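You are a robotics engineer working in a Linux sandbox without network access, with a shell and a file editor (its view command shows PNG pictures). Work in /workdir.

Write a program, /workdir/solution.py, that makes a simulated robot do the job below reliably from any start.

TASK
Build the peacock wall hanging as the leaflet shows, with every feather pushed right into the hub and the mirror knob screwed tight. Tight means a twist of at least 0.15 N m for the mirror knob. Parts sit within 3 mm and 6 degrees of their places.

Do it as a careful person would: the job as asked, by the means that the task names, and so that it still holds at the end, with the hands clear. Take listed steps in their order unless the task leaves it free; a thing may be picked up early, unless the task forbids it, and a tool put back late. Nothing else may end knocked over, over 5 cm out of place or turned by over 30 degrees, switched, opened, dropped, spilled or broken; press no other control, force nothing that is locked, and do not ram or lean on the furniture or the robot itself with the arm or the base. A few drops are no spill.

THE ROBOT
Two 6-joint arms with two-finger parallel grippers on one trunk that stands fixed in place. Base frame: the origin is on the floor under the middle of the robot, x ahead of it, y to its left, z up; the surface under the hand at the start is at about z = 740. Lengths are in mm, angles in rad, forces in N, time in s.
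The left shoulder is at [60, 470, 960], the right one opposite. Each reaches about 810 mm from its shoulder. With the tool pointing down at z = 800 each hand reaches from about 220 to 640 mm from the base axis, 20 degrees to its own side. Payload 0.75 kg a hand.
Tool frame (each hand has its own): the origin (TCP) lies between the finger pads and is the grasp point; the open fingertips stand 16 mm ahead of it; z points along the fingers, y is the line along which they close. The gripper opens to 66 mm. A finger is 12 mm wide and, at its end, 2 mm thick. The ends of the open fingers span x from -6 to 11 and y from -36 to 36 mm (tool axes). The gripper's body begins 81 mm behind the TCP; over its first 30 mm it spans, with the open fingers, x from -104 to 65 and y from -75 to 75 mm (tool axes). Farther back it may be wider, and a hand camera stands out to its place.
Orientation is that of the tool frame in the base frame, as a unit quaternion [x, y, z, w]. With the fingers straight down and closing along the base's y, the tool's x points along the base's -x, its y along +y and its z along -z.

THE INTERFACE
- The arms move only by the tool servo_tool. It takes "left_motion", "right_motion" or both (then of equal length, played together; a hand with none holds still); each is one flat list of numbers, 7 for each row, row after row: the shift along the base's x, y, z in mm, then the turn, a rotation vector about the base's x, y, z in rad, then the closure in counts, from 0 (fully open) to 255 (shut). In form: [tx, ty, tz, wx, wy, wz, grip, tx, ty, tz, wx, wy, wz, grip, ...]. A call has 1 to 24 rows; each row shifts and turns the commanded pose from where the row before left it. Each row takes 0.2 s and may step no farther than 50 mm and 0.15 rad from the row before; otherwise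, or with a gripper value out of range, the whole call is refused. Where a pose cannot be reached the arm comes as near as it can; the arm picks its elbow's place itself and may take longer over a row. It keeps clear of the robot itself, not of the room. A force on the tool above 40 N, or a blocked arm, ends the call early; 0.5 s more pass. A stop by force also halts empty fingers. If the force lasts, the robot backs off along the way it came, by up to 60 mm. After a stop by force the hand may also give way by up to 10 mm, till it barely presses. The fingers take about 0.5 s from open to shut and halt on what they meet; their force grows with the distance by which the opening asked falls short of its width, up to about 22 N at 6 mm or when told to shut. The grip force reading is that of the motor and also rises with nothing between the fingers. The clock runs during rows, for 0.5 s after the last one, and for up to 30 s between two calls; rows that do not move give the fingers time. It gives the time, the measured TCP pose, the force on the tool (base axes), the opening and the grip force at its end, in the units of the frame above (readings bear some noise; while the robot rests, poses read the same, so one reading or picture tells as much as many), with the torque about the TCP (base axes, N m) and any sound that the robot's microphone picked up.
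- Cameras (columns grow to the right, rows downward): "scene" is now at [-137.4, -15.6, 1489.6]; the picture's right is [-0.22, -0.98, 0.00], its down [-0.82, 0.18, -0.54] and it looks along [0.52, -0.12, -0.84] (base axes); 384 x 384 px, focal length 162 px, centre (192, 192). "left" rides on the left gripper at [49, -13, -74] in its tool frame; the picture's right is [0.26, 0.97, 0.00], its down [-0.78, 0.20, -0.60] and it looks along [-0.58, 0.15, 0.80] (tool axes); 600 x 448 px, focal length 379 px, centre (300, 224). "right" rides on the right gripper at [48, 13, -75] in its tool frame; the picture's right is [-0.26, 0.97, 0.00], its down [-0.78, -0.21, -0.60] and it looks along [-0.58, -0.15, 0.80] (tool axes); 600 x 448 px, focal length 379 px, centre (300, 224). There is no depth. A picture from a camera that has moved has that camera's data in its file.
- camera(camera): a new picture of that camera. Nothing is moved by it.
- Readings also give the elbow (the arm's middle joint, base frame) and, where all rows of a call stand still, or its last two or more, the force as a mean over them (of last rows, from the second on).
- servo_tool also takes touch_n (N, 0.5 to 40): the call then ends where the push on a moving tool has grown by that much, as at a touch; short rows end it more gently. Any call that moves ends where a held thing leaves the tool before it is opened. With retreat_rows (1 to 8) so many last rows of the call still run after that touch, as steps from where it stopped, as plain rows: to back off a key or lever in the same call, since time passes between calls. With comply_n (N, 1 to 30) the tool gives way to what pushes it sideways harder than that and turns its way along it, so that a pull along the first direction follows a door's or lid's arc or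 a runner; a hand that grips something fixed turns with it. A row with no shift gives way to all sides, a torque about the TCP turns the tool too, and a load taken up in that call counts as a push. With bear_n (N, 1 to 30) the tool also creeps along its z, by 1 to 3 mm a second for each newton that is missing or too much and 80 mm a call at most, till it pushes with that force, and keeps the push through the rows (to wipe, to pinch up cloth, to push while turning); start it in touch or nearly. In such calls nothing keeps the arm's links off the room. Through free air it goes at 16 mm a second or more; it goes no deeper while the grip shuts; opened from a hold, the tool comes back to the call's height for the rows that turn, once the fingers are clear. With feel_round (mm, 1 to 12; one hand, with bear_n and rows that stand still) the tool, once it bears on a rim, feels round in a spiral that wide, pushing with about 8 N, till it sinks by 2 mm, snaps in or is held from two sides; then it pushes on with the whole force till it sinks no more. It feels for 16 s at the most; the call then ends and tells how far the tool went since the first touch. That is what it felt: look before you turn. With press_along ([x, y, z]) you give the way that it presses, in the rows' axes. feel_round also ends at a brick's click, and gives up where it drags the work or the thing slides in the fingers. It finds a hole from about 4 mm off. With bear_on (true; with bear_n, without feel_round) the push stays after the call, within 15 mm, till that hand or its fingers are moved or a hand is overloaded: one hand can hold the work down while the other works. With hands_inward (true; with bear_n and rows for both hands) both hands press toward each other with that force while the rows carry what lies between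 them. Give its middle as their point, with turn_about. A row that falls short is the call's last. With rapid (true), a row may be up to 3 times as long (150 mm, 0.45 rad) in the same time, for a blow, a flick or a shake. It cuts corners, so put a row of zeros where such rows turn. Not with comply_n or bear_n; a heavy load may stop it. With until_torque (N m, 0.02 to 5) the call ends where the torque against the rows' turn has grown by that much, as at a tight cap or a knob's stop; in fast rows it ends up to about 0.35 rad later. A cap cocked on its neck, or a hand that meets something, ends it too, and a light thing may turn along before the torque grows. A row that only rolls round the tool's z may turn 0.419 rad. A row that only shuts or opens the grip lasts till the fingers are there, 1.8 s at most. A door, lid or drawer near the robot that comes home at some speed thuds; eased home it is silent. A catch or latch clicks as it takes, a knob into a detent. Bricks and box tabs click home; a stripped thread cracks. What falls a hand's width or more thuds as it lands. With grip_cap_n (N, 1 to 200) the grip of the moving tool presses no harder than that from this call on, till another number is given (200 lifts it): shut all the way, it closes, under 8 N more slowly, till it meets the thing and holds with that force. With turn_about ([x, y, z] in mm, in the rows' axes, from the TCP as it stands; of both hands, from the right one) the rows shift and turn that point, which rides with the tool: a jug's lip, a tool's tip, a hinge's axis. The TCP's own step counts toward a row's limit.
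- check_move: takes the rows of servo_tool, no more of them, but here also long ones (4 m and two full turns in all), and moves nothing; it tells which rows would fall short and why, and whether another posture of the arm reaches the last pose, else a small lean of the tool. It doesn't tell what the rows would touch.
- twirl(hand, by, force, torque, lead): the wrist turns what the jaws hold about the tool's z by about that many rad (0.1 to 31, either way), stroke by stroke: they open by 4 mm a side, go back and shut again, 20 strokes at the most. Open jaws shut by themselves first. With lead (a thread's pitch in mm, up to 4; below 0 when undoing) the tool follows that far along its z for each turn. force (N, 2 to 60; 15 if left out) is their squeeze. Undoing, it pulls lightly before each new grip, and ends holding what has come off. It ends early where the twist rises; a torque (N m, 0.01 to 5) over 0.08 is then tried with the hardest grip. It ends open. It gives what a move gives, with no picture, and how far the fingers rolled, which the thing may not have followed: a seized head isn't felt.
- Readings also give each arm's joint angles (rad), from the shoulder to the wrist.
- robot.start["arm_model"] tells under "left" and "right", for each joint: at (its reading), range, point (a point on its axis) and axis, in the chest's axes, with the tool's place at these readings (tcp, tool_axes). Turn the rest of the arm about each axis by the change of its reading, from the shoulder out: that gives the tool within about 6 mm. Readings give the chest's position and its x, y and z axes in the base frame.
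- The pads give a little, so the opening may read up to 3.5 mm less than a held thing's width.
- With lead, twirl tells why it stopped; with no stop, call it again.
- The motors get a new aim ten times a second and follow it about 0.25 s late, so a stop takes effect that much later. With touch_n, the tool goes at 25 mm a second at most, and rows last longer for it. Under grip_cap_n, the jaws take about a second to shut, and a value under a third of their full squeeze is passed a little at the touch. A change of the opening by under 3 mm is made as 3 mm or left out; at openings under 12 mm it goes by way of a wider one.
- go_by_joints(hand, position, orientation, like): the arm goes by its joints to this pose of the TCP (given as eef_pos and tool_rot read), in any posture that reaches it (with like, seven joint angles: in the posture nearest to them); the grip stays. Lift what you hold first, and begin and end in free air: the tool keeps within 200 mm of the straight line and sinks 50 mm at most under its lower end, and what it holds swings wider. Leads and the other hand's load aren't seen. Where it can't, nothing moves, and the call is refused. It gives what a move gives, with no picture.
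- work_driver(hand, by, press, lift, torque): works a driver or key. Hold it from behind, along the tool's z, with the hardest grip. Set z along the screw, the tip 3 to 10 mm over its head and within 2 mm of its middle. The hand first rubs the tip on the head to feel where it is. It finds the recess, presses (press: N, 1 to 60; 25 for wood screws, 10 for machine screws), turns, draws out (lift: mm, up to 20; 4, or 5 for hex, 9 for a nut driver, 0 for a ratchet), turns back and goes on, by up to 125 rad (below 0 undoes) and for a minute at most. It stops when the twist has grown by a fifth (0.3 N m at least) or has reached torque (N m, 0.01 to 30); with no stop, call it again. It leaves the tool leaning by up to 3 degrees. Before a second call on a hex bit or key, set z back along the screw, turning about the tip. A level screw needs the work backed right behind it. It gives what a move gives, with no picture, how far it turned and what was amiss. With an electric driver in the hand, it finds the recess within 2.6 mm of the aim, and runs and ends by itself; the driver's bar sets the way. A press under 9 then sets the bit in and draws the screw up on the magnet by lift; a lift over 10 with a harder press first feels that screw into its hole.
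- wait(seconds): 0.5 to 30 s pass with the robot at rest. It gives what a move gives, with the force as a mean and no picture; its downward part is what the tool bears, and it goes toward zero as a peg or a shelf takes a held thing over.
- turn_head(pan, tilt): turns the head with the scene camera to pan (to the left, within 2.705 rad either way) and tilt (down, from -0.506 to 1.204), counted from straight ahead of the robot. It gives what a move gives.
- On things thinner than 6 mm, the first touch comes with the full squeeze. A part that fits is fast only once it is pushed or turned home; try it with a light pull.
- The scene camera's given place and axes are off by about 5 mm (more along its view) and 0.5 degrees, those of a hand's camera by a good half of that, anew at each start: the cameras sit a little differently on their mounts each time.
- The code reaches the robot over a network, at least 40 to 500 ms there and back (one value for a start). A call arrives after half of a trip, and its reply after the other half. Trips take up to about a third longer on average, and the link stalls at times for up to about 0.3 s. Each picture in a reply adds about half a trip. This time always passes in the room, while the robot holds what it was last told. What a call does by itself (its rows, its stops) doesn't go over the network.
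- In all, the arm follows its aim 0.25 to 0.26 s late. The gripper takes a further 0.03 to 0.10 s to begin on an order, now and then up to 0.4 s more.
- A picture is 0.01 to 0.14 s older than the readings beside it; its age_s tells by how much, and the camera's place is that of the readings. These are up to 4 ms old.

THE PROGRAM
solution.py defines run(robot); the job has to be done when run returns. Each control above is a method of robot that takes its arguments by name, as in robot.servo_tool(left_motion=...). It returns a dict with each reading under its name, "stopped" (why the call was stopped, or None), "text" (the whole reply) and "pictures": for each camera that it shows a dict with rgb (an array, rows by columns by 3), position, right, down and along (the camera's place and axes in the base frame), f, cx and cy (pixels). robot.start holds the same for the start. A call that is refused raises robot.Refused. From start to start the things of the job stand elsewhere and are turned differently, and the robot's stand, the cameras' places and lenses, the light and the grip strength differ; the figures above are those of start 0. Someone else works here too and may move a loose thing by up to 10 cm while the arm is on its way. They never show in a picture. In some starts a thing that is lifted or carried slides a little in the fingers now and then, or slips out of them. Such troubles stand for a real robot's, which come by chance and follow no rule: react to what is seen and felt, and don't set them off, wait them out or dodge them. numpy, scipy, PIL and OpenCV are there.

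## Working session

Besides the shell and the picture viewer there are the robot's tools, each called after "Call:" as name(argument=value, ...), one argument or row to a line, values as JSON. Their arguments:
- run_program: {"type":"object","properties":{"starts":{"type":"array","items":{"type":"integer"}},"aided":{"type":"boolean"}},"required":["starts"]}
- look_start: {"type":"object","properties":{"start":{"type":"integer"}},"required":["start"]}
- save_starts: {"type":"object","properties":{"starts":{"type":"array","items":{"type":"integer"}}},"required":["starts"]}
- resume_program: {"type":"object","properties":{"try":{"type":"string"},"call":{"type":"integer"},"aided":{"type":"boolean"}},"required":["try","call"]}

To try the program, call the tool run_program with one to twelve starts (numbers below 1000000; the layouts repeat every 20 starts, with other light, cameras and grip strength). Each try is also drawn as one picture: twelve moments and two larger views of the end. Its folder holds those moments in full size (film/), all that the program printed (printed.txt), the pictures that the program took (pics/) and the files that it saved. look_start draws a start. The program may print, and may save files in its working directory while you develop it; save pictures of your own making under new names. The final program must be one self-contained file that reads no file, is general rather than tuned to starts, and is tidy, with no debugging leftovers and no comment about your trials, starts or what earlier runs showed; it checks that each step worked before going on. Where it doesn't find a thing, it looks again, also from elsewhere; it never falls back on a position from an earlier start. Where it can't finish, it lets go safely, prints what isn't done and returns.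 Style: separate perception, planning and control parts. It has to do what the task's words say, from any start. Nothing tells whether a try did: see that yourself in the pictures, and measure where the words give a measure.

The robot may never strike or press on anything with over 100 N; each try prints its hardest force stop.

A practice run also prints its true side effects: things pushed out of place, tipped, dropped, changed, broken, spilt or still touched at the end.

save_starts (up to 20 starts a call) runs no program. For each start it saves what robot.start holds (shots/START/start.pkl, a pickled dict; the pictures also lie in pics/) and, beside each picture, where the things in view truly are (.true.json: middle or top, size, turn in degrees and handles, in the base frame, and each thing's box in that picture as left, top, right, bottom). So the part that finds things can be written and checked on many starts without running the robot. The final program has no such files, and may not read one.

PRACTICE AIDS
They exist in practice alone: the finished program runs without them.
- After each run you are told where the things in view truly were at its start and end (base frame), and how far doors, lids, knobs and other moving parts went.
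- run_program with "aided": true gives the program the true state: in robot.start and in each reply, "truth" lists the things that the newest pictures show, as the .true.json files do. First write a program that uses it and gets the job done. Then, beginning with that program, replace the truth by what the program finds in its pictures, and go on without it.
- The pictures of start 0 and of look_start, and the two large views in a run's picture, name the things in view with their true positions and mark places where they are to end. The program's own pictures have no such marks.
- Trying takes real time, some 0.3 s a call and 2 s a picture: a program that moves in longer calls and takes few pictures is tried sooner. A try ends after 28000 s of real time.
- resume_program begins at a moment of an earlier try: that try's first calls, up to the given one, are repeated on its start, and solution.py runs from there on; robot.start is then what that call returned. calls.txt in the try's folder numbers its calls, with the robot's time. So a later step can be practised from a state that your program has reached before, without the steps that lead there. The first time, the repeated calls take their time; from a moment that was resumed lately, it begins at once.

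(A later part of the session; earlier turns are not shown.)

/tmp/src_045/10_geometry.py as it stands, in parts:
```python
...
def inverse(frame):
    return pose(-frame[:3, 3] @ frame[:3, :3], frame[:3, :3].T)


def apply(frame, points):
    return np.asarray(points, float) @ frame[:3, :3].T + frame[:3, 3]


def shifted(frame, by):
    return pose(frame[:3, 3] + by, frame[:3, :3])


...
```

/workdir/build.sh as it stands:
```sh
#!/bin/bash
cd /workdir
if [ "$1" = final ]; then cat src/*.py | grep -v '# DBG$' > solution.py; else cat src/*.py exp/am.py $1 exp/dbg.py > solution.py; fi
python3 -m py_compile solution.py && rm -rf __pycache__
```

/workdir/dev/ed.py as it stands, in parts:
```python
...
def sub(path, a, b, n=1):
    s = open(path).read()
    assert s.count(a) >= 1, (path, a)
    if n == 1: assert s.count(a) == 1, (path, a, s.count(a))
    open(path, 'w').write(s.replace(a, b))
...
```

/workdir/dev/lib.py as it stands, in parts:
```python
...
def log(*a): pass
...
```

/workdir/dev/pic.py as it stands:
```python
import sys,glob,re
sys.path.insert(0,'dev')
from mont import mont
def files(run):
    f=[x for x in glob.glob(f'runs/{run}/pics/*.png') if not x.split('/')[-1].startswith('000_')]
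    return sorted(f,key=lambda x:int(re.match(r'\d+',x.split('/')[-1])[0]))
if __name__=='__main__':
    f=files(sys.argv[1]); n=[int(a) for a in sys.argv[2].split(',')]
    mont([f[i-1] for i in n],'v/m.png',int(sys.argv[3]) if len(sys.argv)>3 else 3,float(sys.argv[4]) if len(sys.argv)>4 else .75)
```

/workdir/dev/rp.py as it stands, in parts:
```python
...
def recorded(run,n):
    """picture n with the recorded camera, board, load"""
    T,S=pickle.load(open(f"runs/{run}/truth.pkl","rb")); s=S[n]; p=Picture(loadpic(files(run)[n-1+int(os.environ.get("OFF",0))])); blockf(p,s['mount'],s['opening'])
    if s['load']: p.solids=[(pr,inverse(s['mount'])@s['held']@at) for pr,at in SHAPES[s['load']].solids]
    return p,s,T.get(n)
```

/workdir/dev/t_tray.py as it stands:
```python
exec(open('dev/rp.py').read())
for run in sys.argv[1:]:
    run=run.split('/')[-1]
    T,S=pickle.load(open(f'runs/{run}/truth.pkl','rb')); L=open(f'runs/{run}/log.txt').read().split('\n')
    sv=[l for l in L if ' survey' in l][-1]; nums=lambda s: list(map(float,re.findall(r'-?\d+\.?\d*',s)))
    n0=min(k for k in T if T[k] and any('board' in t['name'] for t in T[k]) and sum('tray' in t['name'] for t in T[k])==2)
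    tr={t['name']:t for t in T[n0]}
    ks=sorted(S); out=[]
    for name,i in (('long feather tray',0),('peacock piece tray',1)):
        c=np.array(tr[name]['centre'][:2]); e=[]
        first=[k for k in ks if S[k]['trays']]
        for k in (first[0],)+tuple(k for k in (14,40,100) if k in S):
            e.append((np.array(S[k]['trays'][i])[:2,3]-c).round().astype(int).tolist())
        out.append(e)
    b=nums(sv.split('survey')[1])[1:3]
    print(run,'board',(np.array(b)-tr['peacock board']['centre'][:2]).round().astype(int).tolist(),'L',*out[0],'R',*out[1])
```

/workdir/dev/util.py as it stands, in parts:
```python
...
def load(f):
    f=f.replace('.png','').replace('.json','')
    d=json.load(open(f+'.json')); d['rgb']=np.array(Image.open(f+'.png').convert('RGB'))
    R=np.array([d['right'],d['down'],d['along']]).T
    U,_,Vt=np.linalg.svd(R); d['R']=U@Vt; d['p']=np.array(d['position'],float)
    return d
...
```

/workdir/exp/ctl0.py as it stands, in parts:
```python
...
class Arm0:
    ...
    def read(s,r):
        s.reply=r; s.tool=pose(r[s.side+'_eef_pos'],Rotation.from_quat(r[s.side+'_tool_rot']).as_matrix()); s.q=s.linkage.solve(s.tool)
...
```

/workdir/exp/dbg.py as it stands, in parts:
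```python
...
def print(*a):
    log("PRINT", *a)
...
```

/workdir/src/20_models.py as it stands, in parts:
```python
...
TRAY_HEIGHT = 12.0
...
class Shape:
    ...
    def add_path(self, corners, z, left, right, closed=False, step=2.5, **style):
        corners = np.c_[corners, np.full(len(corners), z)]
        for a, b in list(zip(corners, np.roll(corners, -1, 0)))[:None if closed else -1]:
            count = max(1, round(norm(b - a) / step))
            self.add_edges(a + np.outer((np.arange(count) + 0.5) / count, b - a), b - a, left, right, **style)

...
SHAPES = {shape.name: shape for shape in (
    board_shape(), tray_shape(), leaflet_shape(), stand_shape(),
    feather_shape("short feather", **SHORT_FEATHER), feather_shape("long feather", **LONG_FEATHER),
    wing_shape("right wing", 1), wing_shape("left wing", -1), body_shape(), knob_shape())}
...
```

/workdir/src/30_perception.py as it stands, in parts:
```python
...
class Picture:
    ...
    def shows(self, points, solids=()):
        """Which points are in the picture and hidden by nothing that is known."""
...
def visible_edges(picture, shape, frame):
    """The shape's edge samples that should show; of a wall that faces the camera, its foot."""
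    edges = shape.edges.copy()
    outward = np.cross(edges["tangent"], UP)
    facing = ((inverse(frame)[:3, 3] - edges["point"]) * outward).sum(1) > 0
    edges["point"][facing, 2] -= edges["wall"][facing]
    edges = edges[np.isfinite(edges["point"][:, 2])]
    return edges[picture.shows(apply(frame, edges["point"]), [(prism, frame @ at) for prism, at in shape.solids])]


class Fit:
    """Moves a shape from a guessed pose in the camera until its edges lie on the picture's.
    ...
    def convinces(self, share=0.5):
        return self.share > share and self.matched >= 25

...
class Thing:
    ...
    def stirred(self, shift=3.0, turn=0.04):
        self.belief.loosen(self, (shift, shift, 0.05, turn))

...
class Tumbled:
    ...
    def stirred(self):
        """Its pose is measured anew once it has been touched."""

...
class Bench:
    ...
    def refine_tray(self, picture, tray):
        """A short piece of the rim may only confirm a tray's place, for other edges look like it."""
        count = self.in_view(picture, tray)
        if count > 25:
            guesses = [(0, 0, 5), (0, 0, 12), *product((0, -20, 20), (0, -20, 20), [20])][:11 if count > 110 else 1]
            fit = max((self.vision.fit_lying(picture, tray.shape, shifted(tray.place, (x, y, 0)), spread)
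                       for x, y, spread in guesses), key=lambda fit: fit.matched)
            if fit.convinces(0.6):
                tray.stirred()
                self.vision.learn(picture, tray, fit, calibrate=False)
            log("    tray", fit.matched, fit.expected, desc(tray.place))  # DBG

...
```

```bash
cd /workdir && grep -n -i "tray" src/20_models.py src/40_planning.py src/50_control.py | head -40; sed -n '/^def tray_shape/,/^def /p' src/20_models.py; sed -n '/^class Shape/,/^def /p' src/20_models.py
```

```text
src/20_models.py:16:TRAY_HALF = np.array([155.0, 125.0])
src/20_models.py:17:TRAY_FLOOR = 5.0
src/20_models.py:18:TRAY_HEIGHT = 12.0
src/20_models.py:281:def tray_shape():
src/20_models.py:282:    shape, outer, inner = Shape("tray"), rectangle(*TRAY_HALF), rectangle(*TRAY_HALF - 5)
src/20_models.py:283:    shape.add_solid(outer, 0, TRAY_FLOOR)
src/20_models.py:284:    shape.add_patch(outer, TRAY_HEIGHT, "grey")
src/20_models.py:285:    shape.add_solid(np.r_[outer, outer[:1], inner[:1], inner[::-1]], TRAY_FLOOR, TRAY_HEIGHT)
src/20_models.py:286:    shape.add_path(outer, TRAY_HEIGHT, "grey", "wood", closed=True, step=5, wall=TRAY_HEIGHT)
src/20_models.py:345:    board_shape(), tray_shape(), leaflet_shape(), stand_shape(),
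src/40_planning.py:118:    """Shut fingers behind a part that is to slide in a direction: on its ground, or on a tray's rim."""
src/40_planning.py:121:    for (height, gap), flip, pitch in product(((0, 7.5), (TRAY_HEIGHT - TRAY_FLOOR, 4.8)), (90, -90), PITCHES):
src/40_planning.py:232:        """Fingers that shut on a tray's rim would carry the tray off."""
src/40_planning.py:233:        rims = [tray.solids(tray.place)[1] for tray in self.bench.trays]
src/40_planning.py:320:        """Places on the table, in a tray or on the board with room for a part, the nearest ones first."""
src/40_planning.py:491:        others = [*bench.trays, *bench.fixtures, *(part for part in bench.loose if not board.covers(part.middle))]
def tray_shape():
    shape, outer, inner = Shape("tray"), rectangle(*TRAY_HALF), rectangle(*TRAY_HALF - 5)
    shape.add_solid(outer, 0, TRAY_FLOOR)
    shape.add_patch(outer, TRAY_HEIGHT, "grey")
    shape.add_solid(np.r_[outer, outer[:1], inner[:1], inner[::-1]], TRAY_FLOOR, TRAY_HEIGHT)
    shape.add_path(outer, TRAY_HEIGHT, "grey", "wood", closed=True, step=5, wall=TRAY_HEIGHT)
    return shape


def leaflet_shape():
class Shape:
    """What a thing looks like: samples of its edges, coloured patches and solids."""
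    EDGE = np.dtype([("point", float, 3), ("tangent", float, 3), ("contrast", float, 3),
                     ("width", float), ("wall", float)])

    def __init__(self, name, colour=None, back="wood", ground="grey"):
        self.name, self.colour, self.back, self.ground = name, colour, back, ground
        self.edges = np.zeros(0, self.EDGE)
        self.patches = []
        self.solids = []
        self.outline, self.middle, self.round = None, np.zeros(3), False
        self.holes, self.look_alikes = [], []

    def add_edges(self, points, tangents, left, right, width=0.0, wall=0.0):
        """Steps from the colour left to right, or with a width, lines of right on left."""
        edges = np.zeros(len(points), self.EDGE)
        edges["point"], edges["width"], edges["wall"] = points, width, wall
        edges["tangent"] = unit(tangents)
        edges["contrast"] = np.log(np.add(COLOURS[right], 12.0) / np.add(COLOURS[left], 12.0))
        self.edges = np.r_[self.edges, edges]

    def add_path(self, corners, z, left, right, closed=False, step=2.5, **style):
        corners = np.c_[corners, np.full(len(corners), z)]
        for a, b in list(zip(corners, np.roll(corners, -1, 0)))[:None if closed else -1]:
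            count = max(1, round(norm(b - a) / step))
            self.add_edges(a + np.outer((np.arange(count) + 0.5) / count, b - a), b - a, left, right, **style)

    def add_oval(self, centre, a, b, z, inner, outer, count=16, **style):
        ring = ellipse((0, 0), a, b, count=count)
        tangents = np.c_[-ring[:, 1] * a / b, ring[:, 0] * b / a, np.zeros(count)]
        self.add_edges(np.c_[ring + centre, np.full(count, z)], tangents, inner, outer, **style)
        self.add_patch(ellipse(centre, a, b), z, inner)

    def add_hole(self, centre, radius):
        self.add_oval(centre, radius, radius, PART_THICKNESS, "dark", self.colour, count=12)
        self.holes.append(centre)

    def add_dots(self, centres, z, ground, colour, width):
        for tangent in np.eye(3)[:2]:
            self.add_edges(np.c_[centres, np.full(len(centres), z)], tangent, ground, colour, width=width)

    def add_patch(self, outline, z, colour):
        self.patches.append((colour, np.c_[outline, np.full(len(outline), z)]))

    def add_solid(self, outline, bottom, top):
        if not self.solids:
            self.outline = np.array(outline, float)
            self.middle = np.r_[(self.outline.min(0) + self.outline.max(0)) / 2, top]
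        self.solids.append((Prism(outline, bottom, top), np.eye(4)))

    def add_slab(self, outline, ground="grey"):
        self.add_path(outline, PART_THICKNESS, self.colour, ground, closed=True, wall=PART_THICKNESS)
        self.add_patch(outline, PART_THICKNESS, self.colour)
        self.add_solid(outline, 0, PART_THICKNESS)

    @property
    def centre(self):
        return self.middle * (1, 1, 0.5)

    @cached_property
    def rim(self):
        """Points all round the outline, at the level of the origin."""
        ends = zip(self.outline, np.roll(self.outline, -1, 0))
        points = np.vstack([np.linspace(a, b, 1 + int(norm(b - a) / 10), endpoint=False) for a, b in ends])
        return np.c_[points, np.zeros(len(points))]

    @cached_property
    def corners(self):
        """Points all round the outline, at the bottom and at the top."""
        return np.r_[self.rim, self.rim + UP * self.middle[2]]

    @cached_property
    def skin(self):
        """Samples of a part's whole surface: their points, outward areas and colours' numbers; -1 for a wall."""
        prism, names, step = self.solids[0][0], list(COLOURS), 3.5
        ticks = (np.arange(-20, 21) * step + middle for middle in self.middle[:2])
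        face = np.array([(x, y, prism.top) for x, y in product(*ticks)])
        face = face[prism.distance(face) < -0.3]
        paints, backs = (np.full(len(face), names.index(colour)) for colour in (self.colour, self.back))
        for colour, outline in self.patches:
            paints[Prism(outline[:, :2], 0, 0).distance(face) < -0.6] = names.index(colour)
        for hole in self.holes:
            backs[np.linalg.norm(face[:, :2] - hole, axis=1) < 3.2] = names.index("dark")
        samples = [(point, UP * step ** 2, colour) for point, colour in zip(face, paints)]
        samples += [(point * (1, 1, 0), -UP * step ** 2, colour) for point, colour in zip(face, backs)]
        for (a, b), share in product(zip(self.rim, np.roll(self.rim, -1, 0)), (1 / 6, 1 / 2, 5 / 6)):
            samples.append((a + (b - a + UP * prism.top) * share, np.cross(b - a, UP) * prism.top / 3, -1))
        return [np.array(column) for column in zip(*samples)]

    def joined(self, other, at, firmly):
        """This shape with another one on it, whose edges count only if it sits there firmly."""
        result = copy(self)
        edges = other.edges[:None if firmly else 0].copy()
        edges["point"], edges["tangent"] = apply(at, edges["point"]), edges["tangent"] @ at[:3, :3].T
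        result.edges = np.r_[self.edges, edges]
        result.patches = self.patches + [(colour, apply(at, outline)) for colour, outline in other.patches]
        result.solids = self.solids + [(prism, at @ frame) for prism, frame in other.solids]
        return result


def feather_shape(name, half, colour, quill, eye):
```

```bash
cd /workdir && grep -h " tray " runs/055_start44*/log.txt | awk '{print $3,$4}' | head -0; grep -h "    tray " runs/055_start4410/log.txt | head -60; python3 dev/t_tray.py $(ls runs | grep ^055)
```

```text
  23/010     tray 156 189 [439.5 -355.2 737.8 | 0.0 0.0 -2.9]
  25/011     tray 87 91 [438.4 -355.4 738.0 | 0.0 0.0 -2.9]
  28/012     tray 124 148 [417.4 320.2 737.6 | 0.0 0.0 2.5]
  30/013     tray 85 88 [417.5 319.5 738.2 | 0.0 0.0 2.7]
  33/014     tray 98 139 [437.0 -354.7 738.0 | 0.0 0.0 -3.0]
  36/015     tray 33 34 [417.5 319.8 738.2 | 0.0 0.0 2.6]
  38/016     tray 70 73 [417.2 319.9 738.2 | 0.0 0.0 2.7]
  40/017     tray 68 96 [420.4 318.5 738.2 | 0.0 0.0 2.7]
  40/017     tray 30 44 [436.1 -367.9 738.2 | 0.0 0.0 -4.8]
  42/018     tray 63 76 [418.3 318.8 738.2 | 0.0 0.0 2.6]
  77/028     tray 25 38 [436.6 -368.0 738.2 | 0.0 0.0 -2.9]
 101/036     tray 77 93 [438.3 -366.6 739.0 | 0.0 0.0 -2.8]
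 116/041     tray 31 47 [436.4 -373.4 739.0 | 0.0 0.0 -3.0]
 140/049     tray 28 44 [434.5 -373.9 739.0 | 0.0 0.0 -3.2]
 164/057     tray 74 76 [436.4 -374.0 739.3 | 0.0 0.0 -2.7]
 168/059     tray 79 85 [436.8 -373.8 739.6 | 0.0 0.0 -2.8]
 196/066     tray 114 120 [434.9 -357.9 739.5 | 0.0 0.0 -2.6]
 223/075     tray 50 70 [417.0 319.6 738.2 | 0.0 0.0 2.5]
 246/083     tray 55 57 [417.7 320.5 738.2 | 0.0 0.0 2.6]
 281/095     tray 54 54 [415.9 320.9 738.2 | 0.0 0.0 2.5]
 305/103     tray 57 74 [415.1 319.7 738.2 | 0.0 0.0 2.4]
 331/111     tray 27 43 [410.8 318.7 738.3 | 0.0 0.0 2.8]
 379/125     tray 162 166 [426.0 330.8 736.8 | 0.0 0.0 2.9]
 400/132     tray 36 40 [434.9 -357.6 739.4 | 0.0 0.0 -2.3]
 437/142     tray 111 118 [421.2 324.7 737.3 | 0.0 0.0 2.7]
 440/143     tray 56 62 [436.9 -357.3 739.4 | 0.0 0.0 -2.5]
 515/162     tray 56 58 [436.5 -358.3 739.4 | 0.0 0.0 -2.4]
 549/174     tray 42 44 [437.8 -357.5 739.4 | 0.0 0.0 -2.4]
055_start4400 board [17, 6] L [17, 9] [6, 0] [8, 1] [7, 1] R [15, 5] [4, -4] [7, 0] [9, -1]
055_start4401 board [3, -5] L [-1, -4] [3, 0] [3, 0] [5, 2] R [2, -8] [8, 1] [2, -2] [1, -1]
055_start4402 board [-2, 4] L [-4, 2] [-4, 4] [-4, 4] [-4, 3] R [-2, -1] [3, 5] [2, 1] [3, 2]
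055_start4403 board [14, -2] L [11, 0] [0, 1] [0, 1] [-2, 0] R [10, -10] [2, 0] [1, 1] [0, 2]
055_start4404 board [-8, 2] L [-16, -1] [0, 0] [0, 0] [0, -1] R [-14, 8] [-2, -2] [-4, -2] [-4, -1]
055_start4405 board [10, -2] L [8, -1] [2, -3] [2, -3] [4, 0] R [6, -9] [1, -2] [1, -1] [-1, -2]
055_start4406 board [8, -9] L [6, -5] [0, -3] [0, -3] [0, -1] R [6, -13] [-2, -3] [2, -3] [0, -3]
055_start4407 board [13, -6] L [9, 0] [2, -5] [2, -5] [-4, 2] R [3, -9] [-2, -6] [-4, -6] [-3, -7]
055_start4408 board [3, -6] L [2, -2] [10, -9] [10, -9] [11, -9] R [2, -9] [4, -9] [4, -8] [2, -9]
055_start4409 board [8, 6] L [-1, 10] [-7, 1] [-7, 1] [-6, 2] R [3, 2] [0, 0] [2, 1] [1, 2]
055_start4410 board [-1, 4] L [0, 4] [3, -1] [3, -2] [1, 0] R [-9, -3] [-1, -3] [-1, -15] [-4, -6]
055_start4411 board [3, -4] L [1, 2] [-11, 4] [-11, 4] [-12, 5] R [0, -5] [-7, 4] [-9, 2] [-5, 3]
```

```bash
cd /workdir && cat dev/ed.py && python3 - <<'E'
exec(open('dev/ed.py').read())
sub(M,"""        self.outline, self.middle, self.round = None, np.zeros(3), False
""","""        self.outline, self.middle, self.round, self.hides_own_edges = None, np.zeros(3), False, True
""",1)
sub(M,"""    shape.add_path(outer, TRAY_HEIGHT, "grey", "wood", closed=True, step=5, wall=TRAY_HEIGHT)
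""","""    shape.add_path(outer, TRAY_HEIGHT, "grey", "wood", closed=True, step=5, wall=TRAY_HEIGHT)
    shape.hides_own_edges = False
""",1)
sub(P,"""    return edges[picture.shows(apply(frame, edges["point"]), [(prism, frame @ at) for prism, at in shape.solids])]
""","""    solids = [(prism, frame @ at) for prism, at in shape.solids if shape.hides_own_edges]
    return edges[picture.shows(apply(frame, edges["point"]), solids)]
""",1)
sub(P,"""            if fit.convinces(0.6):
                tray.stirred()""","""            if fit.convinces(0.6 if count > 110 else 0.75):
                tray.stirred()""",1)
E
./build.sh; cat dev/lib.py | head -30
cat > /tmp/t5.py <<'E'
exec(open('dev/rp.py').read())
import copy as _c
tot=[]
for run in sys.argv[1:]:
    T,S=pickle.load(open(f'runs/{run}/truth.pkl','rb'))
    L=[l for l in open(f'runs/{run}/log.txt') if '    tray ' in l]
    pics=sorted({int(l.split()[0].split('/')[1]) for l in L})
    for n in pics:
        if n not in S or n+1 not in S: continue
        p,s,t=recorded(run,n)
        for i in (0,1):
            out=[]
            for hide in (True,False):
                sh=SHAPES['tray']; sh.hides_own_edges=hide
                g=inverse(s['camera'])@s['trays'][i]
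                c=len(visible_edges(p,sh,g))
                if c<=25: out.append(None); continue
                best=None
                for x,y,sp in [(0,0,5),(0,0,12),*product((0,-20,20),(0,-20,20),[20])][:11 if c>110 else 1]:
                    g=inverse(s['camera'])@shifted(s['trays'][i],(x,y,0))
                    reach=np.clip(sp*p.f/max(apply(g,sh.middle)[2],50),5,24)
                    f=Fit(p,sh,g,(sp,sp,5,.01,.01,.1),np.geomspace(reach,2.5,5))
                    if best is None or f.matched>best.matched: best=f
                out.append((best.matched,best.expected,((s['camera']@best.frame)[:2,3]-np.array(s['trays'][i])[:2,3]).round().astype(int).tolist()))
            if any(out) and out[0]!=out[1]: print(run,n,i,out)
E
python3 /tmp/t5.py 055_start4410 055_start4411 055_start4408 | head -80
```

```text
import re
G,M,P,L,C,J = ['src/%s.py' % n for n in ('10_geometry','20_models','30_perception','40_planning','50_control','60_job')]
def sub(path, a, b, n=1):
    s = open(path).read()
    assert s.count(a) >= 1, (path, a)
    if n == 1: assert s.count(a) == 1, (path, a, s.count(a))
    open(path, 'w').write(s.replace(a, b))
def between(path, a, b, new):
    s = open(path).read(); i = s.index(a); j = s.index(b, i + 1) if b else len(s)
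    open(path, 'w').write(s[:i] + new + s[j:])
import pickle,sys,json,glob,time
from PIL import Image
for _f in sorted(glob.glob('src/*.py')): exec(compile(open(_f).read(),_f,'exec'))
np.set_printoptions(precision=2, suppress=True, linewidth=190)
def loadpic(f):
    f=f.replace('.png','').replace('.json','')
    d=json.load(open(f+'.json')); d['rgb']=np.array(Image.open(f+'.png').convert('RGB')); return d
def save(im,f='v/m.png'): Image.fromarray(np.ascontiguousarray(np.clip(im,0,255).astype(np.uint8))).save(f)
def start_of(s): return pickle.load(open(f'shots/{s}/start.pkl','rb'))
def draw(pic,items,s=1,mask=True):
    im=pic.rgb.copy()
    if mask:
        e=cv2.morphologyEx(pic.blocked,cv2.MORPH_GRADIENT,np.ones((2,2)))>0; im[e]=(0,255,255)
    im=cv2.resize(im,None,fx=s,fy=s,interpolation=cv2.INTER_CUBIC).clip(0,255).astype(np.uint8)
    for shape,frame in items:
        e=visible_edges(pic,shape,frame)
        for uv in pic.project(apply(frame,e['point'])): cv2.circle(im,tuple((uv*s*16-8).astype(int)),int(10+4*s),(255,0,255),-1,cv2.LINE_AA,4)
    return im
def tile(ims,c):
    ims=list(ims); h=max(i.shape[0] for i in ims); w=max(i.shape[1] for i in ims)
    ims=[np.pad(i,((0,h-i.shape[0]),(0,w-i.shape[1]),(0,0))) for i in ims]
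    while len(ims)%c: ims.append(np.zeros_like(ims[0]))
    return np.vstack([np.hstack(ims[i:i+c]) for i in range(0,len(ims),c)])
def truth_pose(t,name=None):
    n={'peacock board':'board','peacock body':'body','mirror knob':'knob'}.get(t['name'],t['name'])
    if n=='peacock wing': n=name or 'right wing'
    if n not in SHAPES: return None,None
    sh=SHAPES[n]; R=rot_z(t['yaw']*DEG); c=np.array(t['centre'],float)-R@np.r_[sh.middle[:2],0]; c[2]=t['foot_top_z'][0]+(10 if n=='board' else 0)
    return n,pose(c,R)
def mounts(S,h):
055_start4410 15 0 [(33, 34, [0, 0]), (61, 62, [0, 0])]
055_start4410 36 1 [(77, 93, [1, 0]), (158, 162, [2, 14])]
055_start4410 57 1 [(74, 76, [2, 0]), (136, 146, [3, 18])]
055_start4410 59 1 [(79, 85, [0, 0]), (148, 154, [1, 18])]
055_start4410 66 1 [(113, 120, [0, 16]), (132, 138, [-1, 16])]
055_start4411 176 1 [(21, 30, [0, -2]), (21, 32, [0, -2])]
```

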